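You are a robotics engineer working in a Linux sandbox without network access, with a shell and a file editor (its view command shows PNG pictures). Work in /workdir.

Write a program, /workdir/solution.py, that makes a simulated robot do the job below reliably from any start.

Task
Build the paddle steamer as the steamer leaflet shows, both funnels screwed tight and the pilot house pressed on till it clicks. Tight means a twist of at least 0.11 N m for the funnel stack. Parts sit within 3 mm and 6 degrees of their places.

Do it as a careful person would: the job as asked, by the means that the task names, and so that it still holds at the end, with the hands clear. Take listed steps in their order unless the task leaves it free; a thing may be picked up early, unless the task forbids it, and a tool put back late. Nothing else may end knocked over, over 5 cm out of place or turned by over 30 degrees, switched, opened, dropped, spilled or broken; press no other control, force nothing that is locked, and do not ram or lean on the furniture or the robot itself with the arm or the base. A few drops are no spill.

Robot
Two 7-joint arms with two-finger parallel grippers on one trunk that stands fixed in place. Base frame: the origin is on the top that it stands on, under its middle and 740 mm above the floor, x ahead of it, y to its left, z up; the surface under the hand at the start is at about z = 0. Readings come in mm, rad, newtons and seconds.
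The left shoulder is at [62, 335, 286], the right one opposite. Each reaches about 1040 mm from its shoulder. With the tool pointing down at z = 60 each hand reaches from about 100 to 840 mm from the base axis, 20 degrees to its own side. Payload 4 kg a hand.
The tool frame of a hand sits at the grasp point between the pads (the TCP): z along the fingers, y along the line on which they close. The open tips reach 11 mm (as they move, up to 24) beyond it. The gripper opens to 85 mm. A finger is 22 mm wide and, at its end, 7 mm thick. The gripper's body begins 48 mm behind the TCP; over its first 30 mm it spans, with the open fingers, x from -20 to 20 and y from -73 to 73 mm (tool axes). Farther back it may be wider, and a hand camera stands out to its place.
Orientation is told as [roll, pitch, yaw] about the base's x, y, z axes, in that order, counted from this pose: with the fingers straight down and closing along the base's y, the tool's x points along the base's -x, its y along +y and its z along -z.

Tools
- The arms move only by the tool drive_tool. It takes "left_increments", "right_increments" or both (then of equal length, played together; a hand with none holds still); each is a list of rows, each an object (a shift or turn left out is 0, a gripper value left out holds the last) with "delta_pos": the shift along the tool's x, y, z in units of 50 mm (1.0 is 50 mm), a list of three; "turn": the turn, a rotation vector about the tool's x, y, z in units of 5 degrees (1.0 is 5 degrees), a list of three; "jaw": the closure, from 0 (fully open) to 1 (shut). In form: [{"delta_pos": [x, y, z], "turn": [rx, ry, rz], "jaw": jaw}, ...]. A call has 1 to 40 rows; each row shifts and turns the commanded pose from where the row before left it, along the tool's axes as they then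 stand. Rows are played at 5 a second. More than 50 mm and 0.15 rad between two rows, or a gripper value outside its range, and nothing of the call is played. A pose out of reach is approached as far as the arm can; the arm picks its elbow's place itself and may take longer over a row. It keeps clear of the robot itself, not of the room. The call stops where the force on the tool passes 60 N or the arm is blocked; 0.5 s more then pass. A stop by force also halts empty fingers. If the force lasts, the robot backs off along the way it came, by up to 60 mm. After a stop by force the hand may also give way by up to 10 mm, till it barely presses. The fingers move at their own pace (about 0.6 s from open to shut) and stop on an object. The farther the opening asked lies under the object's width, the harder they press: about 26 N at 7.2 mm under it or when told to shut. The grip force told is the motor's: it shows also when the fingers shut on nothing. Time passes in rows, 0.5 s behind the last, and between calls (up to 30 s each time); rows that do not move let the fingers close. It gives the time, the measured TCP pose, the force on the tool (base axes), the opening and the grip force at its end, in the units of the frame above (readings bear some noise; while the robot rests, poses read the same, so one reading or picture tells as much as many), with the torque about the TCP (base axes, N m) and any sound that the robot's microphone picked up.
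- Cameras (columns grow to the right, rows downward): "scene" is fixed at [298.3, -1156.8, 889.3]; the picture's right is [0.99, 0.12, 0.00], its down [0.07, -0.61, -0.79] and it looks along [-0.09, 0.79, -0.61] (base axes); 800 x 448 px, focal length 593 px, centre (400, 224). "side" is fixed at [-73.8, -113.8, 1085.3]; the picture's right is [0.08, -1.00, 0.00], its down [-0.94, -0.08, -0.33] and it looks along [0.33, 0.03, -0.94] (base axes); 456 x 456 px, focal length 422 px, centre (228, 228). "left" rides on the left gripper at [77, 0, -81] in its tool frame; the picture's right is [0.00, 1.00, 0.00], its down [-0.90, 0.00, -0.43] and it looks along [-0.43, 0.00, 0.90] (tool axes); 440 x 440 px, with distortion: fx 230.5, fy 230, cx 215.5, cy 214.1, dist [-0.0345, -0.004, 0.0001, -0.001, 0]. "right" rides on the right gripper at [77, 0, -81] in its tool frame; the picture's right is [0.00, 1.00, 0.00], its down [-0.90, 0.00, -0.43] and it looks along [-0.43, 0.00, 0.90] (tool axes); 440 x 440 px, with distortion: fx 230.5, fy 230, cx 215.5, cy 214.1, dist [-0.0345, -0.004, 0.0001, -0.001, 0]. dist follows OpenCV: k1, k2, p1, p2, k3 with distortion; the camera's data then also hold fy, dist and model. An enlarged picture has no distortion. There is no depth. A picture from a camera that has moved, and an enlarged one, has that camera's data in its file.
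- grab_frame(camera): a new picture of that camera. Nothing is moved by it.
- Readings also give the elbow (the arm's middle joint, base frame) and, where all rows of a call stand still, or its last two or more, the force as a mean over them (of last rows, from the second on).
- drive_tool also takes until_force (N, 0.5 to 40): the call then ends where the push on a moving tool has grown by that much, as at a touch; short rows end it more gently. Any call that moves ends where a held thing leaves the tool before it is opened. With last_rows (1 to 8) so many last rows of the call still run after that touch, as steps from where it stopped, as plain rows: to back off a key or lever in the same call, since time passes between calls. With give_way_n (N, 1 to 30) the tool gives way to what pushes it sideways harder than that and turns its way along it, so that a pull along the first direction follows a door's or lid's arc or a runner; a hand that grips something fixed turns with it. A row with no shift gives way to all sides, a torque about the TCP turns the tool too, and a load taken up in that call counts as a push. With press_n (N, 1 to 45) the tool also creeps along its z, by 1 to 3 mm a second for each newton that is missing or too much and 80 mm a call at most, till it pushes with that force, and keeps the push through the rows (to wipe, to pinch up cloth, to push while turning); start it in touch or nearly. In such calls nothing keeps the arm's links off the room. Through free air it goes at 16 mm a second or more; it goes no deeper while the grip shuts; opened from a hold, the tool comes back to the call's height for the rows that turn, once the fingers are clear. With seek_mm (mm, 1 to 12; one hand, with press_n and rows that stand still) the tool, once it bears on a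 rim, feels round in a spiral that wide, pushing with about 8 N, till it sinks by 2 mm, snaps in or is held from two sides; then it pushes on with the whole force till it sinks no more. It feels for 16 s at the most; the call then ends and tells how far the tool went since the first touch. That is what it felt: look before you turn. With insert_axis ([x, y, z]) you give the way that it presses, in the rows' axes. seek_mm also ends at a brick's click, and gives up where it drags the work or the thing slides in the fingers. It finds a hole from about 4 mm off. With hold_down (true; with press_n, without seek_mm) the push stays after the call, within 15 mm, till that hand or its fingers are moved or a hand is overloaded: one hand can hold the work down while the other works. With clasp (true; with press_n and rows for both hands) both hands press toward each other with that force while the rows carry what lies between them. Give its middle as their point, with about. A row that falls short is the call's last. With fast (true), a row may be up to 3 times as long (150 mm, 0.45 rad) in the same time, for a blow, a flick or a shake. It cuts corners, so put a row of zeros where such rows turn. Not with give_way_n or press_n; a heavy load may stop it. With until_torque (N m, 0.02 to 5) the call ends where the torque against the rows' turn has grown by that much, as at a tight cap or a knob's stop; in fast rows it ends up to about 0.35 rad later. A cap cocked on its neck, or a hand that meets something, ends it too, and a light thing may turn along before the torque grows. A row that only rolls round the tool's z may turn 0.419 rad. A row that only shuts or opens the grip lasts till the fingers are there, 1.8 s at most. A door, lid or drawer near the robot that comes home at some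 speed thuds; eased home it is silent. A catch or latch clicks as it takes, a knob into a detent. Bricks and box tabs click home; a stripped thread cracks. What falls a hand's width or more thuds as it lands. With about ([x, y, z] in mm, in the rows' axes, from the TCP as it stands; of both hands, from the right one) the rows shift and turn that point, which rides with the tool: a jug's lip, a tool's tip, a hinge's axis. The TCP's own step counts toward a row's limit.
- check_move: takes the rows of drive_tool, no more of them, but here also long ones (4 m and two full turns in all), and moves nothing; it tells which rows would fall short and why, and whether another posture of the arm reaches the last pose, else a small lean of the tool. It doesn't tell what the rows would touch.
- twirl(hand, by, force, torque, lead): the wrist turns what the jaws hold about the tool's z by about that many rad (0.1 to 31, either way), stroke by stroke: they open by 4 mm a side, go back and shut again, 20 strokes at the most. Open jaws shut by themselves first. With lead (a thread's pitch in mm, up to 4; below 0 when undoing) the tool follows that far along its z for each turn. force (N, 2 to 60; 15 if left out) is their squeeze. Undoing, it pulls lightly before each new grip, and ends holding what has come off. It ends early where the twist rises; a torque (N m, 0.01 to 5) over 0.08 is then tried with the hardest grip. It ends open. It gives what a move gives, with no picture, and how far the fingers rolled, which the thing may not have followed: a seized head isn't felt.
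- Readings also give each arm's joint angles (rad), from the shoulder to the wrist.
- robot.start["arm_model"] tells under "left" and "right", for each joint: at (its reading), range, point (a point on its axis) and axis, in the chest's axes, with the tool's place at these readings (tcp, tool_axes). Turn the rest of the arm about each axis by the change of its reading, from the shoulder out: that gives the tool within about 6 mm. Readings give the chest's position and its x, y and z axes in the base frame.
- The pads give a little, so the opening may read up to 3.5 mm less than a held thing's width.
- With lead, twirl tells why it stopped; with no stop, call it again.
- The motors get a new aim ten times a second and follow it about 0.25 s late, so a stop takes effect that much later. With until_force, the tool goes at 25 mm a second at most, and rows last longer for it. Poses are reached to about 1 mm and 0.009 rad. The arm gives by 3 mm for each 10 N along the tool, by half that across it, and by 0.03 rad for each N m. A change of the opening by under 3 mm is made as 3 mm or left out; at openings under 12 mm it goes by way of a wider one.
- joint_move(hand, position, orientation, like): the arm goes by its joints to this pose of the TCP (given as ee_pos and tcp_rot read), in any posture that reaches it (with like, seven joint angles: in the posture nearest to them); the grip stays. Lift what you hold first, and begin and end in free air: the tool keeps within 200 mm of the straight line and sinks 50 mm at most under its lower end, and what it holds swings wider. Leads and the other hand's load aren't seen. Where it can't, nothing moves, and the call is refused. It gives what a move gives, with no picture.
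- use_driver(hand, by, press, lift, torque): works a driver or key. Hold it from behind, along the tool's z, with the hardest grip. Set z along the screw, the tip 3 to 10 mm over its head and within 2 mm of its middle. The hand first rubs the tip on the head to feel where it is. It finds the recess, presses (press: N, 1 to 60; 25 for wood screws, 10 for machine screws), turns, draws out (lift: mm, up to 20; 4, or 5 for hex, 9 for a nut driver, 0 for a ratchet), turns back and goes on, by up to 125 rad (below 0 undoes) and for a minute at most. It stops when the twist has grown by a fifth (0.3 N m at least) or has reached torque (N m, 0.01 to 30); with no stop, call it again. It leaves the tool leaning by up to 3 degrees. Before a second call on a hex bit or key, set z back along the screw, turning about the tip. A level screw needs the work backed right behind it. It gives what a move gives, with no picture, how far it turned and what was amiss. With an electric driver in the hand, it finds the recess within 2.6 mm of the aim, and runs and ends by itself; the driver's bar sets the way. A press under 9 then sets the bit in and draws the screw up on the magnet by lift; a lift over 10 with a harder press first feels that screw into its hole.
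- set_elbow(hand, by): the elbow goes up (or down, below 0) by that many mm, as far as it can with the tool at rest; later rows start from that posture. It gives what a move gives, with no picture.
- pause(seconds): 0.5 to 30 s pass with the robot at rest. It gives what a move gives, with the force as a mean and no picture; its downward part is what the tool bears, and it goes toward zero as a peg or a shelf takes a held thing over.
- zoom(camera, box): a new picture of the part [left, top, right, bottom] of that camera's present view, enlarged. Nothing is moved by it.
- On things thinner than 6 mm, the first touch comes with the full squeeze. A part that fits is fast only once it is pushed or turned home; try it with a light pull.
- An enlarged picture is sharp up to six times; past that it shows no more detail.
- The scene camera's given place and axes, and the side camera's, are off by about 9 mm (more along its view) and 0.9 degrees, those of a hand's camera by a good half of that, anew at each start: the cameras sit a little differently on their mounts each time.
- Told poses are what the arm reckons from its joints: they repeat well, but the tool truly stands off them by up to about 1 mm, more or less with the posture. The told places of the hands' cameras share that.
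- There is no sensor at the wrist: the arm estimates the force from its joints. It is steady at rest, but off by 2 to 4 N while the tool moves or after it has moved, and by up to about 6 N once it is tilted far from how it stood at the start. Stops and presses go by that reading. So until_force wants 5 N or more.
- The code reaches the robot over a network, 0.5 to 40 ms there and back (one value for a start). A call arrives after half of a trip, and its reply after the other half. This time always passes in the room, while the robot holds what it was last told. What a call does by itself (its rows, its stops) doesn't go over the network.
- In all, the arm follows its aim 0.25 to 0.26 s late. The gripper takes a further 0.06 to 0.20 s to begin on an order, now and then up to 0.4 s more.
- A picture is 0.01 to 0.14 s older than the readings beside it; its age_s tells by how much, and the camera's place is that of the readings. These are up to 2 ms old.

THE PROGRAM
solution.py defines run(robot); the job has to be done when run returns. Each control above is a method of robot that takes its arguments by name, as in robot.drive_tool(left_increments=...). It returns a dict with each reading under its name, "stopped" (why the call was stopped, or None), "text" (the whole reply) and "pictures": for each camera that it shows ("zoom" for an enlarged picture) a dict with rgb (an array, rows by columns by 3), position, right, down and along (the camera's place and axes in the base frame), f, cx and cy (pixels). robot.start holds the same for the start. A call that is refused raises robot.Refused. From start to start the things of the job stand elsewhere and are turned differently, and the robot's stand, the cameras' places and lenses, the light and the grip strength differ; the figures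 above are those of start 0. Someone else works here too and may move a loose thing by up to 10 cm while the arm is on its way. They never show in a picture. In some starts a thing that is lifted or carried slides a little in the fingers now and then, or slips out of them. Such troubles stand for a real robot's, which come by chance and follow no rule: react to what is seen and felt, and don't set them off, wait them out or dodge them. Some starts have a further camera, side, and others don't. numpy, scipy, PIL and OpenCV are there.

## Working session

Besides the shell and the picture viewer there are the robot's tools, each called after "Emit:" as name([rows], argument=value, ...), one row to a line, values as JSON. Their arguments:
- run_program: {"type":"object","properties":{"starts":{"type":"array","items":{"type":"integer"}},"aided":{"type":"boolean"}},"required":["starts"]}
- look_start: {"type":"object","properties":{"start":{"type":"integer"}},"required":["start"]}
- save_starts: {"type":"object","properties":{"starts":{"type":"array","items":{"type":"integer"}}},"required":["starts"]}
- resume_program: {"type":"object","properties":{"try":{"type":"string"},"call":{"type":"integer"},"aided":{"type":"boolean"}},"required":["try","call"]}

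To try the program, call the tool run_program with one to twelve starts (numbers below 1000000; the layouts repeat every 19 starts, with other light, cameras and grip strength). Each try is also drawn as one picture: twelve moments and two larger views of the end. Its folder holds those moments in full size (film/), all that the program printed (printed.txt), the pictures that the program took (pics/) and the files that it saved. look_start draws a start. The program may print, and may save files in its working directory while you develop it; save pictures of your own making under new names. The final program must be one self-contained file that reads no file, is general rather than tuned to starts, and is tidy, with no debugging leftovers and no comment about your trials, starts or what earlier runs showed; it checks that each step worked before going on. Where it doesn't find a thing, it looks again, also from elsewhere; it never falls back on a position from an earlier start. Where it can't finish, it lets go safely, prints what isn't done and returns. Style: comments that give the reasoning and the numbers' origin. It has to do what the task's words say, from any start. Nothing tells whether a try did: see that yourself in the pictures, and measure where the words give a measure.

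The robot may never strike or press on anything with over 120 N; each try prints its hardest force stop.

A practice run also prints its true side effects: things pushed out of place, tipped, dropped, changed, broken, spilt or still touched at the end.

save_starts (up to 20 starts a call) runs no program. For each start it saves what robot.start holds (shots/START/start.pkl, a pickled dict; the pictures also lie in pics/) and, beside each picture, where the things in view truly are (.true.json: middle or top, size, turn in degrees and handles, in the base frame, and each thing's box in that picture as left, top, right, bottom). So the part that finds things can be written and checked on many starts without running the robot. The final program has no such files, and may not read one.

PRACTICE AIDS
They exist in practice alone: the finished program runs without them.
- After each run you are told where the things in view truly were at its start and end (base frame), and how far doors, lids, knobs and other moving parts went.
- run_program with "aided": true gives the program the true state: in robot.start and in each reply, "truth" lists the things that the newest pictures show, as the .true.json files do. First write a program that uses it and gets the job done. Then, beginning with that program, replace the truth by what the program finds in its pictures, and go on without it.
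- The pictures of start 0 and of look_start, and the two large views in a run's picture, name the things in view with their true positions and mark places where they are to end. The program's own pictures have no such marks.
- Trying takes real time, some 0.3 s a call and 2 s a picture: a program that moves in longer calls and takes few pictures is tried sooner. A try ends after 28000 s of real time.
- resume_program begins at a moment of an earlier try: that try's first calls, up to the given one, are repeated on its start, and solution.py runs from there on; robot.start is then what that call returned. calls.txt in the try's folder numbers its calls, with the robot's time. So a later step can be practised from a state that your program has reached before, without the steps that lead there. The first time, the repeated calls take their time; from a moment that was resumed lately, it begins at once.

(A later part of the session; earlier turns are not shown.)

Emit:
resume_program(try="010_start2", call=84)

```text
start 2: the program ran to its end; ended at 184 s after 21 calls; force stops 0; side effects: boat barrel is still touched; picture: runs/012_start2/film.png
truly, at the start (base frame, mm): steamer hull middle [266.0, 126.0, 54.0], turned 30.0 degrees; saloon block middle [180.0, 443.0, 24.0], turned -36.0 degrees; promenade deck middle [315.0, 426.0, 21.0], turned -90.0 degrees; berth block middle [191.0, -100.0, 22.0], turned 131.0 degrees; steamer roof middle [223.0, -223.0, 23.0], turned -5.0 degrees; paddle wheel middle [424.0, 550.0, 33.0], turned 46.0 degrees; toy barrel middle [385.0, 437.0, 24.0], turned -95.0 degrees; toy barrel middle [294.0, 541.0, 24.0], turned 129.0 degrees; toy flagstaff middle [279.0, -67.0, 44.0], turned 41.0 degrees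; funnel stack middle [422.0, -151.0, 21.0], turned 161.0 degrees; funnel stack middle [330.0, -305.0, 21.0], turned 134.0 degrees; pilot house middle [362.0, -189.0, 24.0], turned -71.0 degrees; steamer leaflet middle [584.0, 386.0, 133.0], turned -90.0 degrees; tower leaflet middle [604.0, -75.0, 133.0], turned -90.0 degrees; deck board middle [320.0, 429.0, 9.0], turned -90.0 degrees; fittings board middle [299.0, -184.0, 9.0], turned -90.0 degrees
truly, at the end (base frame, mm): steamer hull middle [265.0, 127.0, 54.0], turned 30.0 degrees; saloon block middle [180.0, 443.0, 24.0], turned -36.0 degrees; promenade deck middle [315.0, 426.0, 21.0], turned -90.0 degrees; berth block middle [191.0, -100.0, 22.0], turned 131.0 degrees; steamer roof middle [223.0, -223.0, 23.0], turned -5.0 degrees; paddle wheel middle [424.0, 550.0, 33.0], turned 46.0 degrees; toy barrel middle [350.0, 193.0, 34.0], turned -94.0 degrees; toy barrel middle [294.0, 541.0, 24.0], turned 129.0 degrees; toy flagstaff middle [279.0, -67.0, 44.0], turned 41.0 degrees; funnel stack middle [422.0, -151.0, 21.0], turned 161.0 degrees; funnel stack middle [330.0, -305.0, 21.0], turned 134.0 degrees; pilot house middle [362.0, -189.0, 24.0], turned -71.0 degrees; deck board middle [320.0, 429.0, 9.0], turned -90.0 degrees; steamer leaflet middle [584.0, 386.0, 133.0], turned -90.0 degrees; tower leaflet middle [604.0, -75.0, 133.0], turned -90.0 degrees; fittings board middle [299.0, -184.0, 9.0], turned -90.0 degrees
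```

```bash
cd /workdir; cat $(ls -d runs/012*)/log.txt | sed 's/  */ /g'
```

```text
at 147.5 [354.1 191.5 60.9] [0.3, -0.6, -0.6] 22.0 []
touch 149.5 [354.4 191.6 58.7] [-2.2, -0.9, 0.7] 22.0 ["stopped in row 7 (left hand): the force on the tool changed by as much as was asked; the commanded pose now lies on the row's line, as far along as the tool got"]
seek 154.7 [351.3 190.4 52. ] [-1.7, 0.2, 0.7] 22.0 ['the left tool went since the first touch: [-3.0, -1.2, -6.5]', 'stopped in row 3 (left hand): it sank and bears again, or is held from two sides; the commanded pose is now the measured one']
after 155.6 [351.2 190.3 52. ] [-1.4, 0.1, -0.2] 22.0 []
at 157.1 [351.2 188.9 61.3] [-0.4, -1.8, -0.1] 22.0 []
touch 159.1 [350.9 188.8 58. ] [-1.7, -0.5, 1.1] 22.0 ["stopped in row 7 (left hand): the force on the tool changed by as much as was asked; the commanded pose now lies on the row's line, as far along as the tool got"]
seek 162.9 [350.6 190.2 51.8] [-1.6, -0.1, 0.6] 22.0 ['the left tool went since the first touch: [-0.3, 1.4, -6.3]', 'stopped in row 3 (left hand): it sank and bears again, or is held from two sides; the commanded pose is now the measured one']
after 163.8 [350.7 190.2 51.8] [-1.4, -0.2, 0.1] 22.0 []
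at 165.2 [348.6 191.5 60.9] [-0.6, -1.6, -0.5] 22.0 []
touch 167.0 [348.6 191.1 57.6] [-1.5, -1.5, 1.6] 22.0 ["stopped in row 6 (left hand): the force on the tool changed by as much as was asked; the commanded pose now lies on the row's line, as far along as the tool got"]
seek 172.7 [347.4 191.5 51.6] [-1.2, -0.9, 0.8] 22.0 ['the left tool went since the first touch: [-1.2, 0.4, -6.3]', 'stopped in row 3 (left hand): it sank and bears again, or is held from two sides; the commanded pose is now the measured one']
after 173.6 [347.6 191.4 51.6] [-1.2, -1.0, 0.4] 22.0 []
at 175.0 [351.1 194.2 61.1] [-1.2, -1.0, 1.3] 22.0 []
touch 177.5 [350.7 194.4 56.8] [-0.5, -1.0, -1.0] 22.0 ["stopped in row 10 (left hand): the force on the tool changed by as much as was asked; the commanded pose now lies on the row's line, as far along as the tool got"]
seek 182.7 [350.3 191.4 50.1] [-1.1, -1.4, 1.1] 22.0 ['the left tool went since the first touch: [-0.3, -2.8, -6.4]', 'stopped in row 3 (left hand): it sank and bears again, or is held from two sides; the commanded pose is now the measured one']
after 183.6 [350.2 191.4 50.1] [-1.2, -1.5, 0.4] 22.0 []
```

```bash
cd /workdir && wc -l src/*.py dev/*.py && cat src/a_geometry.py src/b_shape.py
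```

```text
   161 src/a_geometry.py
   159 src/b_shape.py
   161 src/c_parts.py
   276 src/d_vision.py
   290 src/e_arm.py
   157 src/f_world.py
   129 src/g_plan.py
   197 src/h_eyes.py
   216 src/i_build.py
    90 dev/appendix.py
    29 dev/base0.py
    44 dev/base1.py
     8 dev/build.py
    46 dev/collect.py
     8 dev/ev.py
    79 dev/explore_lib.py
    19 dev/handview.py
    39 dev/kin.py
    12 dev/kin0.py
    50 dev/lib.py
     7 dev/list.py
     6 dev/m1.py
    19 dev/m2.py
    34 dev/m3.py
    24 dev/m4.py
    22 dev/m5.py
    91 dev/meas.py
    31 dev/meas_models.py
     9 dev/mont.py
    17 dev/ortho.py
    16 dev/rect.py
     8 dev/showsurvey.py
    18 dev/showtag.py
    15 dev/t1.py
    31 dev/t2.py
    17 dev/t3.py
    26 dev/t4.py
    44 dev/t5.py
  2605 total
import collections
import contextlib
import functools
import itertools

import cv2
import numpy as np
from scipy import ndimage
from scipy.spatial.transform import Rotation

X, Y, Z = np.eye(3)
rad = np.radians


# ----------------------------------------------------------------------------------------------
# Geometry. Lengths are in mm; a pose is a 4 x 4 matrix, and most helpers take stacks of them.
# ----------------------------------------------------------------------------------------------

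def norm(v):
    return np.linalg.norm(v, axis=-1)


def unit(v):
    return v / np.maximum(norm(v), 1e-9)[..., None]


def wrap(angle):
    return (angle + np.pi) % (2 * np.pi) - np.pi


def rot(axis, angle):
    """Rotation matrices about one axis."""
    k = np.cross(np.eye(3), unit(np.asarray(axis, float)))
    angle = np.asarray(angle, float)[..., None, None]
    return np.eye(3) + np.sin(angle) * k + (1 - np.cos(angle)) * (k @ k)


def pose(position=(0, 0, 0), axes=np.eye(3)):
    position, axes = np.asarray(position, float), np.asarray(axes, float)
    out = np.zeros(np.broadcast_shapes(position.shape[:-1], axes.shape[:-2]) + (4, 4))
    out[..., :3, :3], out[..., :3, 3], out[..., 3, 3] = axes, position, 1
    return out


def inverse(T):
    return np.linalg.inv(T)


def apply(T, points):
    return points @ np.swapaxes(T[..., :3, :3], -1, -2) + T[..., None, :3, 3]


def shifted(T, offset):
    return pose(offset) @ T


def nudged(T, step):
    """T moved by step[:3] and turned about its own origin by the rotation vector step[3:]."""
    return pose(T[..., :3, 3] + step[..., :3], Rotation.from_rotvec(step[..., 3:]).as_matrix() @ T[..., :3, :3])


def difference(A, B):
    """The step that nudges B onto A."""
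    turn = Rotation.from_matrix(A[..., :3, :3] @ np.swapaxes(B[..., :3, :3], -1, -2)).as_rotvec()
    return np.concatenate([A[..., :3, 3] - B[..., :3, 3], turn], -1)


def swing(a, b):
    """The smallest rotation that turns the direction a onto b."""
    axis = np.cross(a, b)
    return rot(axis if norm(axis) > 1e-6 else np.cross(a, [0.6, 0.8, 0.1]), np.arctan2(norm(axis), np.dot(a, b)))


def degrees_between(a, b):
    return np.degrees(np.arccos(np.clip(np.sum(unit(a) * unit(b), -1), -1, 1)))


class Solids:
    """A set of boxes and (elliptic) cylinders, for clearances and for lines of sight."""

    def __init__(self, poses=(), halves=(), round_=()):
        self.poses = np.reshape(np.array(poses, float), (-1, 4, 4))
        self.halves = np.reshape(np.array(halves, float), (-1, 3))
        self.round = np.array(round_, bool)

    def __add__(self, other):
        return Solids(np.concatenate([self.poses, other.poses]), np.concatenate([self.halves, other.halves]),
                      np.concatenate([self.round, other.round]))

    def at(self, T):
        return Solids(T @ self.poses, self.halves, self.round)

    def only(self, keep):
        return Solids(self.poses[keep], self.halves[keep], self.round[keep])

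    def local(self, points):
        """The points in each solid's own frame: (..., solids, 3)."""
        axes = self.poses[:, :3, :3]
        flat = points @ axes.transpose(1, 0, 2).reshape(3, -1)
        return flat.reshape(points.shape[:-1] + (len(axes), 3)) - np.einsum('si,sij->sj', self.poses[:, :3, 3], axes)

    def distances(self, points):
        """Signed distance of each point from each solid."""
        p = np.abs(self.local(points))
        x, y, z = np.moveaxis(p - self.halves, -1, 0)
        a, b = self.halves[:, 0], self.halves[:, 1]
        u, v = p[..., 0] / a, p[..., 1] / b + 1e-9
        size = np.hypot(u, v)
        side = np.where(self.round, size * (size - 1) / np.hypot(u / a, v / b),
                        np.hypot(np.maximum(x, 0), np.maximum(y, 0)) + np.minimum(np.maximum(x, y), 0))
        return np.hypot(np.maximum(side, 0), np.maximum(z, 0)) + np.minimum(np.maximum(side, z), 0)

    def clearance(self, points, radii=0.0, reach=40.0):
        """For each ball its distance from the nearest solid, counted up to reach."""
        flat = points.reshape(-1, 3)
        radii = np.broadcast_to(radii, points.shape[:-1]).ravel()
        best = np.full(len(flat), float(reach))
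        extents = np.einsum('sij,sj->si', np.abs(self.poses[:, :3, :3]), self.halves) + reach
        low, high = (flat - radii[:, None]).T.copy(), (flat + radii[:, None]).T.copy()
        for k, (centre, extent) in enumerate(zip(self.poses[:, :3, 3], extents)):
            near = np.flatnonzero(low[2] < centre[2] + extent[2])
            for i in (0, 1):
                near = near[(low[i, near] < centre[i] + extent[i]) & (high[i, near] > centre[i] - extent[i])]
            if len(near):
                best[near] = np.minimum(best[near], self.only([k]).distances(flat[near])[:, 0] - radii[near])
        return best.reshape(points.shape[:-1])

    def near(self, eye, points):
        """The solids that may lie between the eye and the points, judged by their bounding balls."""
        if not len(points):
            return Solids()
        middle = points.mean(0)
        way, centres = eye - middle, self.poses[:, :3, 3] - middle
        off = centres - np.clip(centres @ way / (way @ way), 0, 1)[:, None] * way
        return self.only(norm(off) < norm(self.halves) + norm(points - middle).max())

    def hide(self, eye, points, shrink=0.0):
        """Which of the points cannot be seen from the eye."""
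        halves = self.halves - shrink
        keep = (halves > 0).all(1)
        solids, halves = self.only(keep), halves[keep]
        start = solids.local(points) / halves
        way = solids.local(eye) / halves - start + 1e-9
        t0, t1 = (-1 - start) / way, (1 - start) / way
        enter, leave = np.minimum(t0, t1), np.maximum(t0, t1)
        a = (way[..., :2] ** 2).sum(-1)
        b = (way[..., :2] * start[..., :2]).sum(-1)
        root = np.sqrt(np.maximum(b * b - a * ((start[..., :2] ** 2).sum(-1) - 1), 0))
        enter = np.maximum(enter.max(-1), np.where(solids.round, (-b - root) / a, 0))
        leave = np.minimum(leave.min(-1), np.where(solids.round, (-b + root) / a, 1))
        return (np.maximum(enter, 0) < np.minimum(leave, 1)).any(-1)


def block(low, high, round_=False):
    low, high = np.array(low, float), np.array(high, float)
    return Solids(pose((low + high) / 2), (high - low) / 2, [round_])


def rod(a, b, radius):
    return Solids(pose((a + b) / 2, swing(Z, unit(b - a))), [radius, radius, norm(b - a) / 2], [True])


# ----------------------------------------------------------------------------------------------
# Shapes. A part is a list of pieces; its edges and its coloured surface follow from that list.
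# ----------------------------------------------------------------------------------------------

class Piece:
    """A box or a cylinder that runs along its own z from z0 to z1. taper scales its top face.
    A piece of paint (a window, the mouth of a hole) shows in pictures but is not in the way."""

    def __init__(self, colour, x, y, z0, z1, half_x, half_y, round_, taper=(1, 1), axes=np.eye(3), paint=False):
        self.colour, self.round, self.paint = colour, round_, paint
        self.pose = pose(axes=axes) @ pose([x, y, (z0 + z1) / 2])
        self.half = np.array([half_x, half_y, (z1 - z0) / 2], float)
        self.taper = np.array(taper, float)

    def section(self, z):
        return self.half[:2] * (1 + (self.taper - 1) * (z[..., None] / self.half[2] + 1) / 2)

    def contains(self, points):
        p = apply(inverse(self.pose), points)
        uv = np.abs(p[:, :2]) / np.maximum(self.section(p[:, 2]), 1e-6)
        return (np.abs(p[:, 2]) < self.half[2]) & ((norm(uv) if self.round else uv.max(1)) < 1)

    def wall(self, uv, outward, z):
        """Points and normals of the side wall, at the places uv of the unit outline."""
        size = np.maximum(self.section(z), 1e-3)
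        flat = unit(outward / size)
        slope = (flat * uv * self.half[:2] * (self.taper - 1)).sum(-1) / (2 * self.half[2])
        return np.c_[uv * size, z], unit(np.c_[flat, -slope])

    def outline(self, step):
        """Places round the unit outline, their outward directions and their spacing in mm."""
        if self.round:
            count = max(12, 4 * round(np.pi * self.half[:2].mean() / 2 / step))
            angle = (np.arange(count) + 0.5) * 2 * np.pi / count
            uv = np.c_[np.cos(angle), np.sin(angle)]
            return uv, uv, norm(uv[:, ::-1] * self.half[:2]) * 2 * np.pi / count
        rows = []
        for axis, sign in itertools.product((0, 1), (-1, 1)):
            along = spread(1, step / self.half[1 - axis])
            outward = sign * np.eye(2)[axis]
            rows += [(*(outward + t * np.eye(2)[1 - axis]), *outward, 2 * self.half[1 - axis] / len(along))
                     for t in along]
        rows = np.array(rows)
        return rows[:, :2], rows[:, 2:4], rows[:, 4]

    def edges(self, step):
        """Rows of (point, the normals of the two faces that meet there)."""
        uv, outward, _ = self.outline(step)
        rows = []
        for sign in (-1, 1):
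            points, normals = self.wall(uv, outward, np.full(len(uv), sign * self.half[2]))
            rows.append(np.stack([points, normals, np.tile(sign * Z, (len(uv), 1))], 1))
        if not self.round:
            z = spread(self.half[2], step)
            for corner in itertools.product((-1, 1), (-1, 1)):
                uv = np.tile(corner, (len(z), 1))
                points, first = self.wall(uv, uv * [1, 0], z)
                rows.append(np.stack([points, first, self.wall(uv, uv * [0, 1], z)[1]], 1))
        rows = np.concatenate(rows) @ self.pose[:3, :3].T
        rows[:, 0] += self.pose[:3, 3]
        return rows

    def surface(self, step):
        """Points, normals and areas that cover the piece."""
        uv, outward, length = self.outline(step)
        levels = spread(self.half[2], step)
        rows = [np.c_[np.hstack(self.wall(uv, outward, np.full(len(uv), z))), length * 2 * self.half[2] / len(levels)]
                for z in levels]
        for sign in (-1, 1):
            size = self.section(np.array(sign * self.half[2]))
            xy = np.array(list(itertools.product(spread(size[0], step), spread(size[1], step))))
            area = 4 * size.prod() / len(xy)
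            xy = xy[norm(xy / np.maximum(size, 1e-6)) < (1 if self.round else 2)]
            rows.append(np.c_[xy, np.tile([sign * self.half[2], 0, 0, sign, area], (len(xy), 1))])
        rows = np.concatenate(rows)
        return apply(self.pose, rows[:, :3]), rows[:, 3:6] @ self.pose[:3, :3].T, rows[:, 6]


def spread(half, step):
    """The middles of equal cells, about step long, that fill the range from -half to half."""
    count = max(1, round(2 * half / step))
    return ((np.arange(count) + 0.5) / count * 2 - 1) * half


def box(colour, x0, x1, y0, y1, z0, z1, **more):
    return Piece(colour, (x0 + x1) / 2, (y0 + y1) / 2, z0, z1, abs(x1 - x0) / 2, abs(y1 - y0) / 2, False, **more)


def turned(colour, profile, x=0, y=0, **more):
    """A part off the lathe, from its (z, radius) profile."""
    return [Piece(colour, x, y, z0, z1, r0, r0, True, (r1 / r0, r1 / r0), **more)
            for (z0, r0), (z1, r1) in zip(profile, profile[1:]) if z1 > z0]


class Shape:
    """What the cameras can see of a part, and what is in the way of the hand."""

    def __init__(self, pieces, step):
        self.pieces, self.step = pieces, step
        bodies = [p for p in pieces if not p.paint]
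        self.solids = Solids([p.pose for p in bodies], [p.half * [*np.maximum(p.taper, 1), 1] for p in bodies],
                             [p.round for p in bodies])
        self.core = Solids(self.solids.poses, [p.half * [*np.minimum(p.taper, 1), 1] for p in bodies],
                           self.solids.round)
        self.outlines = [(p.colour, p.edges(step)[:, 0]) for p in bodies]
        edges, skin = [], []
        for piece in pieces:
            rows = piece.edges(step)
            p, a, b = rows[:, 0], 0.2 * rows[:, 1], 0.2 * rows[:, 2]
            # No edge shows where a face runs on into another piece of the same colour.
            alike = [other for other in pieces if other is not piece and other.colour == piece.colour]
            seam = self.inside(p + 0.5 * a - 2 * b, alike) | self.inside(p + 0.5 * b - 2 * a, alike)
            rows = rows[~seam & ~self.inside(p + a + b, bodies) if piece.paint else ~seam]
            edges.append((rows, np.full(len(rows), piece.colour)))
            points, normals, areas = piece.surface(2 * step)
            bare = ~self.inside(points + 0.03 * normals, [other for other in pieces if other is not piece])
            skin.append((points[bare], normals[bare], areas[bare], np.full(bare.sum(), piece.colour)))
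        self.edges, self.edge_colours = map(np.concatenate, zip(*edges))
        self.points, self.normals, self.areas, self.colours = map(np.concatenate, zip(*skin))
        self.corners = self.edges[:, 0]
        self.middle = (self.corners.min(0) + self.corners.max(0)) / 2
        self.radius = norm(self.corners - self.middle).max()
        limbs = [(piece.pose, z, piece.section(z)[0], piece.half[0] * (piece.taper[0] - 1) / (2 * piece.half[2]),
                  piece.colour) for piece in bodies if piece.round and piece.half[0] == piece.half[1]
                 for z in spread(piece.half[2], step)]
        self.limbs = [np.array(column) for column in zip(*limbs)]

    @staticmethod
    def inside(points, pieces):
        return np.any([np.zeros(len(points), bool)] + [piece.contains(points) for piece in pieces], 0)

    def contour(self, eye):
        """The edges that face an eye (in the part's frame): points, tangents, outward directions
        (zero for a crease between two visible faces) and colours."""
        points, first, second = np.moveaxis(self.edges, 1, 0)
        sight = unit(eye - points)
        facing = np.stack([(first * sight).sum(1), (second * sight).sum(1)])
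        outward = (first + second) * (facing.min(0) < 0)[:, None]
        keep = facing.max(0) > 0.12
        out = [[points[keep]], [unit(np.cross(first, second))[keep]], [outward[keep]], [self.edge_colours[keep]]]
        if self.limbs:
            # The outline of a turned piece lies where its normal is square to the line of sight.
            poses, z, radius, slope, colours = self.limbs
            local = np.einsum('nij,ni->nj', poses[:, :3, :3], eye - poses[:, :3, 3])
            cosine = (radius - slope * (z - local[:, 2])) / np.maximum(norm(local[:, :2]), 1e-6)
            keep = np.abs(cosine) < 0.9
            for sign in (-1, 1):
                angle = np.arctan2(local[:, 1], local[:, 0]) + sign * np.arccos(np.clip(cosine, -1, 1))
                radial = np.c_[np.cos(angle), np.sin(angle), 0 * angle]
                rows = np.stack([radial * radius[:, None] + z[:, None] * Z, unit(radial * slope[:, None] + Z), radial])
                rows = np.einsum('nij,knj->kni', poses[:, :3, :3], rows)
                rows[0] += poses[:, :3, 3]
                for target, column in zip(out, [*rows, colours]):
                    target.append(column[keep])
        points, tangents, outward, colours = map(np.concatenate, out)
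        seen = ~self.core.hide(eye, points, 0.25)
        return points[seen], tangents[seen], outward[seen], colours[seen]
```

```bash
cd /workdir && cat src/c_parts.py
```

```text
# ----------------------------------------------------------------------------------------------
# The kit. All sizes are measured on the parts; their places and their order are the leaflet's.
# A part's x runs towards the bow and its z upwards, as it sits in the finished steamer.
# ----------------------------------------------------------------------------------------------

TABLE, BOARD, BLUE, WHITE, WOOD, ORANGE, YELLOW, RED, BROWN, BLACK, PANE = range(11)
POSTS = (-54, -2)  # the two threaded posts along the hull, 10 mm thick
POST_TOP = 108.2
THREAD_PITCH = 3.0
ALONG_Y = rot(X, -np.pi / 2)
QUARTERS = rot(Z, rad([0, 90, 180, 270]))
ANY_TURN = rot(Z, rad(np.arange(0, 360, 15)))
HALF_TURNS = np.array([np.eye(3), rot(Z, np.pi), rot(X, np.pi), rot(Y, np.pi)])


class Pinch:
    """Two opposite faces that the jaws can hold. They close along the y of axes; places (x, z) are where
    the pads can touch, and aims are the places at which the finger tips are aimed. A hold has to cover
    at least that share of the places that a pad can cover. leans: the fingers' angles from straight down."""

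    def __init__(self, width, places, aims, axes=np.eye(3), least=0.2, leans=range(0, 360, 15)):
        self.width, self.least = width, least
        self.tools = np.concatenate([axes @ rot(Y, rad(leans)) @ flip for flip in HALF_TURNS[2:]])
        self.places, self.aims = (np.array([(x, 0, z) for x in xs for z in zs], float) @ axes.T
                                  for xs, zs in (places, aims))


class Kind:
    """A kind of part.
    colour     what to look for first
    rests      the directions that can point up when it lies, by how many quarter turns they are from upright
    same       turns about its middle that change nothing; alike: turns that change little in a picture
    entry      how far above its seat it first meets the posts, peg or socket that guide it"""

    def __init__(self, name, pieces, step, colour, rests, pinches=(), same=HALF_TURNS[:1], alike=HALF_TURNS[:1],
                 entry=0.0):
        self.name, self.colour, self.rests, self.pinches, self.entry = name, colour, rests, pinches, entry
        self.shape = Shape(pieces, step)
        self.round = len(same) >= len(ANY_TURN)
        middle = self.shape.middle * (Z if self.round else 1)
        self.same, self.alike = (pose(middle - turns @ middle, turns) for turns in (same, alike))


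def mouth(radius, z, x=0, y=0, colour=BLACK):
    return turned(colour, [(z - 0.05, radius), (z + 0.05, radius)], x, y, paint=True)


def peg(radius, z0, z1, x, y=0, chamfer=1.5):
    return turned(WOOD, [(z0, radius), (z1 - chamfer, radius), (z1, radius - min(chamfer, 1.4))], x, y)


def round_pinches(width, z0, z1, **more):
    return [Pinch(width, ([0], np.arange(z0, z1 + 0.1)), ([0], np.arange(z0 + 2, z1, 5.0)), axes, 0.45, **more)
            for axes in ANY_TURN[:12]]


def end_pinch(z0, z1, radius):
    """Holds a lying round part by its two ends, to fetch it away from a wall."""
    pinch = Pinch(z1 - z0, (spread(radius, 2), spread(radius, 2)), ([0], [-3]), rot(X, np.pi / 2), least=0.6)
    pinch.places[:, 2] = pinch.aims[:, 2] = (z0 + z1) / 2
    return pinch


def hull_kind():
    pieces = [box(BLUE, -92.2, 87.5, -38, 38, 0, 24), Piece(BLUE, 87.5, 0, 0, 24, 72.5, 38, True), *peg(3, 24, 34, 144)]
    for side in (-1, 1):
        pieces += [box(BLUE, -160, -92.2, side * 24.2, side * 38, 0, 24), *mouth(10.2, 24, 106, side * 16, BLUE)]
        pieces += [Piece(WOOD, -135.3 + x, side * 31, 24, 41, 5.1, 7, False, (0.65, 1)) for x in (-8.65, 8.65)]
    for x in POSTS:
        pieces += peg(5, 24, POST_TOP, x, chamfer=3.3)
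    return Kind("hull", pieces, 3, BLUE, [[Z]], alike=HALF_TURNS[:2])


def storey_kind(name, colour, size, seat, nose=0.0, panes=None, more=()):
    """A block or a deck that slides down over both posts. panes: count, spacing, width, foot and head."""
    (a, b), height, holes = np.array(size[:2]) / 2, size[2], [x - seat[0] for x in POSTS]
    pieces = [box(colour, -a, a - nose, -b, b, 0, height), *more]
    pieces += [piece for x in holes for z in (0, height) for piece in mouth(5.4, z, x)]
    places, aims = spread(a, 3), np.arange(-32.0, 33, 8)
    pinches = [Pinch(2 * b, (places[places < a - nose], spread(height / 2, 1.5) + height / 2),
                     (aims, np.arange(height - 5.0, 0, -10)), least=0.15)]
    if nose:
        pieces.append(Piece(colour, a - nose, 0, 0, height, nose, b, True))
        return Kind(name, pieces, 3, colour, [[Z]], pinches, alike=HALF_TURNS[:2], entry=POST_TOP - seat[2])
    count, spacing, width, foot, head = panes
    pieces += [box(PANE, x - width / 2, x + width / 2, y - 0.05, y + 0.05, foot, head, paint=True)
               for x in spread(count * spacing / 2, spacing) for y in (-b, b)]
    # A block that has tumbled is righted by way of standing on its end, held near the other end.
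    ends = [-a + 20, a - 20]
    pinches += [Pinch(2 * b, (places, spread(height / 2, 3) + height / 2), (ends, [height / 2])),
                Pinch(height, (places, spread(b, 3)), (ends, [0]), rot(X, np.pi / 2))]
    pinches[-1].places[:, 2] = pinches[-1].aims[:, 2] = height / 2
    return Kind(name, pieces, 3, colour, [[Z], [X, -X], [Y, -Y, -Z]], pinches, alike=HALF_TURNS,
                entry=POST_TOP - seat[2])


def wheel_kind():
    pieces = [box(RED, -25, 25, -22, 22, -1.9, 1.9, axes=rot(Y, rad(22.5 + 45 * k))) for k in range(4)]
    pieces += turned(RED, [(-22, 12.2), (22, 12.2)], axes=ALONG_Y)
    pieces += turned(WOOD, [(-38, 2.1), (-37, 3), (-22, 3)], axes=ALONG_Y)
    pieces += turned(WOOD, [(22, 3), (37, 3), (38, 2.1)], axes=ALONG_Y)
    # It is held across its diameter, where each pad lies on the edges of two paddles. Where it lies too
    # close to a wall for that, it is first fetched out by the ends of its axle.
    ends = Pinch(76, ([-1, 1], [-1, 1]), ([0], [-3]), least=0.9)
    across = Pinch(47.6, (spread(22, 3), [-9.5, 9.5]), ([0], [-9, 0]), QUARTERS[1], least=0.7)
    spins = rot(Y, rad(np.arange(0, 360, 45)))
    return Kind("paddle wheel", pieces, 2, RED, [[Z], [0.82 * Y + 0.57 * Z]], [across, ends],
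                same=np.concatenate([spins, spins @ HALF_TURNS[1]]), alike=rot(Y, rad([0, 15, -15])), entry=14)


def barrel_kind():
    pieces = []
    for axes in HALF_TURNS[::2]:
        pieces += turned(BROWN, [(0, 11.3), (6, 10.7)], axes=axes) + turned(BLACK, [(6, 10.7), (8, 10.15)], axes=axes)
        pieces += turned(BROWN, [(8, 10.1), (14, 9.4), (15, 8.5)], axes=axes)
    return Kind("barrel", pieces, 1.5, BROWN, [[Z, -Z], [X]], [*round_pinches(22.4, -6, 6), end_pinch(-15, 15, 6)],
                same=np.concatenate([ANY_TURN, ANY_TURN @ HALF_TURNS[2]]), entry=5.5)


def funnel_kind():
    pieces = turned(BLACK, [(0, 11), (36, 11)]) + turned(RED, [(36, 11.1), (42, 11.1)]) + mouth(5.35, 0)
    pieces += turned(BLACK, [(42, 11), (44, 11.1), (49.7, 13), (52.2, 13), (53, 12.5)])
    # It is held aslant by its shaft to stand it up, and from above by its crown to screw it on.
    pinches = round_pinches(22, 8, 42, leans=np.r_[30:151:15, 210:331:15]) + round_pinches(26, 44, 53, leans=[0])
    return Kind("funnel", pieces, 1.5, RED, [[Z], [X], [-Z]], [*pinches, end_pinch(0, 53, 8)], same=ANY_TURN,
                alike=HALF_TURNS[::2], entry=12)


def house_kind():
    pieces = [box(WHITE, -13, 13, -13, 13, 0, 26), box(RED, -14.9, 14.9, -14.9, 14.9, 26, 30), *mouth(4.9, 0)]
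    pieces += [box(PANE, -9, 9, 12.95, 13.05, 12, 22, paint=True, axes=axes) for axes in QUARTERS]
    pinches = [Pinch(30, (spread(15, 2), [26.5, 28, 29.5]), ([-8, 0, 8], [28, 18]), axes) for axes in QUARTERS[:2]]
    return Kind("pilot house", pieces, 1.5, RED, [[Z], [X], [-Z]], pinches, same=QUARTERS, entry=9)


def flagstaff_kind():
    pieces = turned(WOOD, [(0, 7), (16, 7), (19.2, 2.5), (70, 2.5)]) + mouth(3.25, 0)
    pieces.append(box(RED, 52.5, 68, -1, 1, 2.5, 23.8, taper=(0.02, 1), axes=rot(Y, -np.pi / 2)))
    return Kind("flagstaff", pieces, 1.5, WOOD, [[Z], [Y, -Y, -X]], round_pinches(14, 0, 16),
                alike=QUARTERS, entry=10)


def board_kind():
    pieces = [box(BOARD, -130, 130, -140, 140, 0, 9), *peg(3, 9, 18, 85, 95)]
    pieces += [box(WOOD, x - 4.5, x + 4.5, -45, 35, 9, 17) for x in (-40, 45)]
    return Kind("board", pieces, 6, BOARD, [[Z]], alike=QUARTERS)


HULL, TRAY, WHEEL, BARREL = hull_kind(), board_kind(), wheel_kind(), barrel_kind()
FUNNEL, HOUSE, FLAGSTAFF = funnel_kind(), house_kind(), flagstaff_kind()
SEATS = {"saloon": (-7, 0, 24), "deck": (-4.5, 0, 54), "berth": (-8, 0, 62), "roof": (-3, 0, 88)}
SALOON = storey_kind("saloon block", WHITE, (140, 52, 30), SEATS["saloon"], panes=(6, 22, 12, 13, 25))
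DECK = storey_kind("promenade deck", ORANGE, (165, 60, 8), SEATS["deck"], nose=18.4)
BERTH = storey_kind("berth block", YELLOW, (124, 42, 26), SEATS["berth"], panes=(5, 24, 11, 11, 21))
ROOF = storey_kind("roof", RED, (150, 56, 8), SEATS["roof"], nose=17.2, more=peg(4, 8, 17, 47))

# The leaflet's steps in their order, with each part's seat in the hull's frame.
STEPS = [(BARREL, (106, 16, 33.5)), (BARREL, (106, -16, 33.5)), (WHEEL, (-135.3, 0, 30)),
         (SALOON, SEATS["saloon"]), (DECK, SEATS["deck"]), (BERTH, SEATS["berth"]), (ROOF, SEATS["roof"]),
         (FUNNEL, (POSTS[0], 0, 96)), (FUNNEL, (POSTS[1], 0, 96)), (FLAGSTAFF, (144, 0, 24)), (HOUSE, (44, 0, 96))]
```

```bash
cd /workdir && cat src/d_vision.py
```

```text
# ----------------------------------------------------------------------------------------------
# Vision. Colours tell roughly where a part lies; its edges then give its pose to tenths of a mm.
# ----------------------------------------------------------------------------------------------

# Each camera is balanced so that the table looks like TABLE_RGB. Then every paint keeps to these ranges
# of hue (degrees), saturation and value; paints that look different in the shade have a second row.
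TABLE_RGB = np.array([110, 125, 95])
PAINT_RANGES = [(TABLE, 75, 106, 0.14, 0.5, 25, 400), (BOARD, 22, 36, 0.15, 0.38, 42, 168),
                (BLUE, 180, 230, 0.17, 2, 12, 400), (RED, -10, 12.5, 0.33, 2, 25, 400),
                (WHITE, -99, 400, -1, 0.14, 135, 400), (WHITE, 34, 74, 0.08, 0.42, 35, 150),
                (WOOD, 28, 50, 0.38, 0.7, 35, 200), (WOOD, 29, 54, 0.14, 0.5, 155, 400),
                (ORANGE, 26, 40, 0.52, 2, 30, 400), (BROWN, 13, 28, 0.37, 0.8, 16, 185),
                (YELLOW, 41, 68, 0.36, 2, 100, 400), (YELLOW, 26, 50, 0.62, 2, 30, 160),
                (BLACK, -99, 400, -1, 0.12, 1, 140), (BLACK, -99, 400, -1, 0.36, 1, 42),
                (PANE, 180, 260, 0.1, 2, 1, 400), (PANE, -99, 400, -1, 2, 1, 55)]
OPPONENT = np.array([[0.33, 0.33, 0.33], [0.9, -0.9, 0], [0.45, 0.45, -0.9]], np.float32)


def paint_shares(rgb):
    """For each pixel and each paint, from 0 to 1, how well the one matches the other."""
    hue, saturation, value = cv2.split(cv2.cvtColor(rgb.astype(np.float32), cv2.COLOR_RGB2HSV))
    hue, value = (hue + 60) % 360 - 60, np.log(value + 2)
    shares = np.zeros((PANE + 1, *hue.shape), np.float32)
    for paint, h0, h1, s0, s1, v0, v1 in PAINT_RANGES:
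        inside = np.minimum.reduce([(hue - h0) / 4, (h1 - hue) / 4, (saturation - s0) / 0.04, (s1 - saturation) / 0.04,
                                    (value - np.log(v0)) / 0.15, (np.log(v1) - value) / 0.15])
        shares[paint] = np.maximum(shares[paint], np.clip(inside + 0.5, 0, 1))
    return np.moveaxis(shares, 0, -1)


def colour_balance(views):
    """The gains that give the table, the largest green thing in these views, its standard colour."""
    rgb = np.concatenate([view.rgb[::3, ::3].reshape(-1, 3) for view in views]).astype(np.float32)
    hue, saturation, value = cv2.cvtColor(rgb[None], cv2.COLOR_RGB2HSV)[0].T
    green = (hue > 62) & (hue < 160) & (saturation > 0.12) & (value > 35)
    if green.mean() < 0.03:
        raise Trouble("the table is not in view")
    gains = TABLE_RGB / np.median(rgb[green], 0)
    return TABLE_RGB / np.median(rgb[paint_shares(rgb[None] * gains)[0, :, TABLE] > 0.5], 0)


class View:
    """An enlarged picture from a hand's camera. screen: the robot, and whatever it holds."""

    def __init__(self, arm, picture, screen):
        self.arm, self.tool = arm, arm.tool
        axes = Rotation.from_matrix(np.c_[picture["right"], picture["down"], picture["along"]]).as_matrix()
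        self.told = pose(picture["position"], axes)
        self.focal, self.centre = picture["f"], np.array([picture["cx"], picture["cy"]]) - 0.5
        self.rgb = picture["rgb"]
        self.size = np.array(self.rgb.shape[1::-1])
        self.screen = screen
        self.slip = np.zeros(6)  # how far the tool stands off its told pose; set by a fit

    @property
    def camera(self):
        return nudged(self.tool, self.slip) @ inverse(self.tool) @ self.told @ nudged(np.eye(4), self.arm.camera_error)

    def smooth(self):
        return cv2.GaussianBlur(self.rgb.astype(np.float32), (0, 0), 0.8)

    def paints(self):
        """At half size. Burnt-out white is kept white."""
        return paint_shares(np.minimum(self.smooth[::2, ::2] * self.arm.balance, 255 * self.arm.balance.min()))

    def project(self, points):
        """Pixels and depths."""
        p = apply(inverse(self.camera), points)
        return p[..., :2] / np.maximum(p[..., 2:], 1) * self.focal + self.centre, p[..., 2]

    def shows(self, pixels, border=0):
        return ((pixels > border) & (pixels < self.size - 1 - border)).all(-1)

    def cells(self, pixels):
        """Rows and columns in the half-size maps."""
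        cells = np.clip(pixels / 2 + 0.5, 0, (self.size - 1) // 2).astype(int)
        return cells[..., 1], cells[..., 0]

    def on_level(self, pixels, height):
        """Where the rays through the pixels reach a height."""
        camera = self.camera
        rays = (pixels - self.centre) / self.focal @ camera[:3, :2].T + camera[:3, 2]
        return camera[:3, 3] + rays * ((height - camera[2, 3]) / np.minimum(rays[..., 2], -0.1))[..., None]

    def unexplained(self, things, sought, room, level):
        """Where, at half size, the view is free down to a level and none of these things shows.
        A board's face is background to a part."""
        grid = np.stack(np.meshgrid(*[np.arange(2.5, size, 6) for size in self.size]), -1)
        covered = (self.screen + room).hide(self.camera[:3, 3], self.on_level(grid, level))
        covered = cv2.dilate(covered.astype(np.uint8), np.ones((3, 3), np.uint8))
        covered = cv2.resize(covered, self.paints.shape[1::-1], interpolation=cv2.INTER_NEAREST)
        for thing in things:
            for colour, corners in thing.kind.shape.outlines:
                pixels, depths = self.project(apply(thing.pose, corners))
                if (colour != BOARD or sought is TRAY) and depths.min() > 20:
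                    cv2.fillConvexPoly(covered, cv2.convexHull(np.round(pixels * 2).astype(np.int32)), 1, shift=2)
        return cv2.dilate(covered, np.ones((3, 3), np.uint8)) == 0

    def edges(self, shape, T, span, others):
        """Looks up to span mm to either side of the shape's predicted edges for steps in colour. Gives the
        points, the directions in which they were measured, how far off they are, weights and mm per pixel."""
        camera = self.camera
        eye = camera[:3, 3]
        points, tangents, outward, colours = shape.contour(apply(inverse(T), eye[None])[0])
        points, tangents = apply(T, points), tangents @ T[:3, :3].T
        pixels, depths = self.project(points)
        along, scale = self.project(points + 0.1 * tangents)[0] - pixels, depths / self.focal
        keep = (depths > 30) & self.shows(pixels, 6) & (norm(along) * scale > 0.03)
        keep[keep] = ~(others + self.screen).near(eye, points[keep]).hide(eye, points[keep])
        if keep.sum() < 5:
            return None
        points, pixels, along, scale = points[keep], pixels[keep], unit(along[keep]), scale[keep]
        across = along[:, ::-1] * [1, -1]
        directions = np.c_[across, -(across * (pixels - self.centre)).sum(1) / self.focal] @ camera[:3, :3].T
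        reach = int(max(3, span / np.median(scale)))
        steps = np.arange(-reach - 3, reach + 4)
        places = pixels[:, None] + steps[:, None] * across[:, None]
        profile = sum(cv2.remap(self.smooth, (places + k * along[:, None]).astype(np.float32), None, cv2.INTER_LINEAR,
                                borderMode=cv2.BORDER_REPLICATE) for k in (-2, 0, 2)) @ OPPONENT.T / 3
        slope = norm(profile[:, 3:-1] - profile[:, 1:-3])
        peaks = (slope[:, 1:-1] >= slope[:, 2:]) & (slope[:, 1:-1] > slope[:, :-2])
        # An edge of the outline is trusted more if the part's own paint ends there.
        paint = self.paints[(*self.cells(places), colours[keep, None])]
        side = np.sign((outward[keep] @ T[:3, :3].T * directions).sum(1))
        trust, steps = np.maximum((paint[:, :-6] - paint[:, 6:]) * side[:, None], 0), steps[3:-3]
        nearness = np.exp(-0.5 * (steps / (0.6 * reach)) ** 2)
        best = (np.minimum(slope[:, 1:-1], 25) * peaks * nearness * (0.5 + trust)).argmax(1)
        rows = np.arange(len(points))
        before, peak, after = (slope[rows, best + k] for k in range(3))
        offsets = steps[best] + 0.5 * (before - after) / np.minimum(before - 2 * peak + after, -1e-6)
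        found = peaks[rows, best]
        weights = np.clip((peak - 3) / 8, 0, 1) * found * (0.3 + trust[rows, best] if span > 1.5 else 1)
        return points, directions, offsets * scale * found, weights, scale


def belief(T, shift, turn, axes=np.eye(3)):
    """A pose known beforehand, to so many mm along and so many rad about the axes."""
    rows = np.kron(np.eye(2), axes.T) / np.r_[shift * np.ones(3), turn * np.ones(3)][:, None]
    return T, rows.T @ rows


def fit(shape, T, views, span, others, prior=None, ground=None, calibrate=False):
    """Moves a pose till the shape's edges lie on those in the views (Gauss-Newton), searching span mm wide at
    first and less as it settles. Told tool poses are off by about 0.4 mm, (1.5 between the arms), so all but the last may give by that much:
    the result is then in step with the hand as it stands. With ground, it is to touch those solids; with
    calibrate, the camera's mount is fitted too.
    Gives the pose and the share of the predicted edges that were found within a pixel or 0.4 mm."""
    arm = views[-1].arm
    slack = {id(view.tool): [0.4, 0.0007] if view.arm is arm else [1.5, 0.002] for view in reversed(views)}
    stations, loose = list(slack), np.repeat(list(slack.values()), 3)
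    slips, share = np.zeros((len(stations), 6)), 0.0
    loose[:6] *= 1 if calibrate else 1e-3
    stiffness = 1 / np.r_[[30] * 3, [0.5] * 3, np.repeat([5, 0.01], 3) * (1 if calibrate else 1e-5), loose] ** 2
    for _ in range(40):
        normal = np.diag(stiffness)
        pull = -stiffness * np.r_[np.zeros(6), arm.camera_error * calibrate, slips.ravel()]
        if prior:
            normal[:6, :6] += prior[1]
            pull[:6] += prior[1] @ difference(prior[0], T)
        corners = apply(T, shape.corners)
        hits, moves, floor = [], [], corners[:, 2].min()
        if ground:
            gaps = ground.clearance(corners[::3], reach=25)
            row, gap = np.r_[Z, np.cross(corners[::3][gaps.argmin()] - T[:3, 3], Z)], gaps.min()
            normal[:6, :6] += np.outer(row, row) / (1 + (gap / 4) ** 2)
            pull[:6] -= row * gap / (1 + (gap / 4) ** 2)
        for view in views:
            station = stations.index(id(view.tool))
            view.slip = slips[station]
            found, camera = view.edges(shape, T, span, others), view.camera
            view.slip = np.zeros(6)
            if found is None:
                continue
            points, directions, offsets, weights, scale = found
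            hits.append((np.abs(offsets) < np.maximum(scale, 0.4)) * (weights > 0.2))
            rows = np.zeros((len(points), len(pull)))
            rows[:, :6] = np.c_[directions, np.cross(points - T[:3, 3], directions)]
            rows[:, 6:12] = -np.c_[directions @ camera[:3, :3], np.cross(points - camera[:3, 3], directions) @ camera[:3, :3]]
            rows[:, 12 + 6 * station:][:, :6] = -np.c_[directions, np.cross(points - view.tool[:3, 3], directions)]
            # Neighbouring points err alike, so a view counts as 24 points at most. Edges at a thing's foot
            # count less, as they run into its shadow.
            width = np.maximum(span / 3, 0.5 * scale)
            weights = weights / (1 + (offsets / width) ** 2) / (0.1 ** 2 + (0.4 * scale) ** 2)
            weights *= min(1, 24 / len(points)) * np.where((points[:, 2] < floor + 1.5) & (floor < 20), 0.3, 1)
            normal += rows.T @ (rows * weights[:, None])
            pull += rows.T @ (weights * offsets)
            moves.append(rows)
        if not hits:
            return T, 0.0
        step = np.linalg.solve(normal, pull).reshape(-1, 6)
        T, slips, share = nudged(T, step[0]), slips + step[2:], np.concatenate(hits).mean()
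        arm.camera_error = arm.camera_error + step[1] * calibrate
        moved = np.abs(np.concatenate(moves) @ step.ravel()).mean()
        if span < 1 and moved < 0.02:
            break
        if span >= 1 and moved < span / 25:
            span *= 0.6
    return T, share


def paint_match(shape, poses, views, masks, count=110):
    """For each pose the area (mm2, summed over the views) whose paint matches, less the area that doesn't
    (the table or a board in its place counts fully against)."""
    score, cumulated = np.zeros(len(poses)), np.cumsum(shape.areas)
    picked = np.searchsorted(cumulated, (np.arange(count) * 0.618034 % 1) * cumulated[-1])
    for view, mask in zip(views, masks):
        pixels, depths = view.project(apply(poses, shape.middle[None]))
        rows = np.flatnonzero(view.shows(pixels[:, 0], -shape.radius * view.focal / np.maximum(depths[:, 0], 50)[:, None]))
        pixels, depths = view.project(apply(poses[rows], shape.points[picked]))
        eyes = np.einsum("nij,ni->nj", poses[rows, :3, :3], view.camera[:3, 3] - poses[rows, :3, 3])
        facing = np.maximum((unit(eyes[:, None] - shape.points[picked]) * shape.normals[picked]).sum(-1), 0)
        cells = view.cells(pixels)
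        area = facing * view.shows(pixels) * mask[cells] * cumulated[-1] / count
        match = view.paints[(*cells, shape.colours[picked])]
        against = 0.4 + 0.6 * np.maximum(view.paints[(*cells, TABLE)], view.paints[(*cells, BOARD)])
        score[rows] += (area * (match - (1 - match) * against)).sum(1)
    return score


def paint_seen(shape, T, views, others):
    """By paint, the area of a shape that is in plain sight in the views, and how much of that matches."""
    points, normals = apply(T, shape.points + 0.3 * shape.normals), shape.normals @ T[:3, :3].T
    seen, matched = np.zeros((2, PANE + 1))
    for view in views:
        eye, (pixels, depths) = view.camera[:3, 3], view.project(points)
        area = shape.areas * np.maximum((unit(eye - points) * normals).sum(1), 0) * view.shows(pixels) * (depths > 20)
        facing = points[area > 0]
        area[area > 0] *= ~(others + view.screen + shape.core.at(T)).near(eye, facing).hide(eye, facing)
        seen += np.bincount(shape.colours, area, PANE + 1)
        matched += np.bincount(shape.colours, area * view.paints[(*view.cells(pixels), shape.colours)], PANE + 1)
    return seen, matched


def guesses(kind, views, masks, rng, count=4000):
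    """Random resting poses, each with one spot of the kind's main colour on a pixel of that colour."""
    shape, found = kind.shape, []
    lit = [np.argwhere(mask & (view.paints[..., kind.colour] > 0.6))[:, ::-1] * 2.0 for view, mask in zip(views, masks)]
    total = sum(map(len, lit))
    rests = np.array([swing(up, Z) for ups in kind.rests for up in ups])
    floors = (rests @ shape.corners.T)[:, 2].min(1)
    for view, pixels in zip(views, lit):
        n = count * len(pixels) // max(total, 1)
        rest = rng.integers(len(rests), size=n) * (rng.random(n) < 0.8)
        axes = rot(Z, rng.uniform(0, 2 * np.pi, n)) @ rests[rest]
        # It lies on the table, a board or a board's rails, or now and then on something higher.
        height = np.where(rng.random(n) < 0.9, rng.choice([0, 9, 9, 17], n), rng.uniform(0, 100, n)) - floors[rest]
        weights = shape.areas * (shape.colours == kind.colour)
        spots = rng.choice(len(weights), (n, 3), p=weights / weights.sum())
        spots = spots[np.arange(n), (shape.normals[spots] * axes[:, None, 2]).sum(-1).argmax(1)]  # facing up
        spots = np.einsum("nij,nj->ni", axes, shape.points[spots])
        if n:
            found.append(pose(view.on_level(rng.choice(pixels, n), height + spots[:, 2]) - spots, axes))
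    return np.concatenate(found) if found else np.zeros((0, 4, 4))


def climb(shape, poses, judge, rng, rounds=9):
    """Improves the best poses by random small changes; gives a few that differ from each other."""
    scores, middle = judge(poses), pose(shape.middle)
    for k in range(rounds + 1):
        order, kept = np.argsort(-scores)[:400], []
        marks = apply(poses[order], shape.middle + np.array([X, -X, Z]) * shape.radius / 2)
        while len(order) and len(kept) < max(5, 40 * 0.75 ** k):
            kept.append(order[0])
            apart = norm(marks - marks[0]).max(1) > 0.3 * shape.radius
            order, marks = order[apart], marks[apart]
        poses, scores = poses[kept], scores[kept]
        if k == rounds:
            return poses[scores > 0.3 * max(scores[0], 0)]
        size = 0.22 * shape.radius * 0.8 ** k * rng.uniform(0.2, 1, (len(poses), 36, 1))
        steps = rng.normal(size=(len(poses), 36, 6)) * size * np.r_[1, 1, 0.5, np.array([0.7, 0.7, 1.5]) / shape.radius]
        parents = np.repeat(poses, 36, 0)
        children = nudged(parents @ middle, steps.reshape(-1, 6)) @ inverse(middle)
        poses, scores = np.concatenate([poses, children]), np.concatenate([scores, judge(children)])
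```

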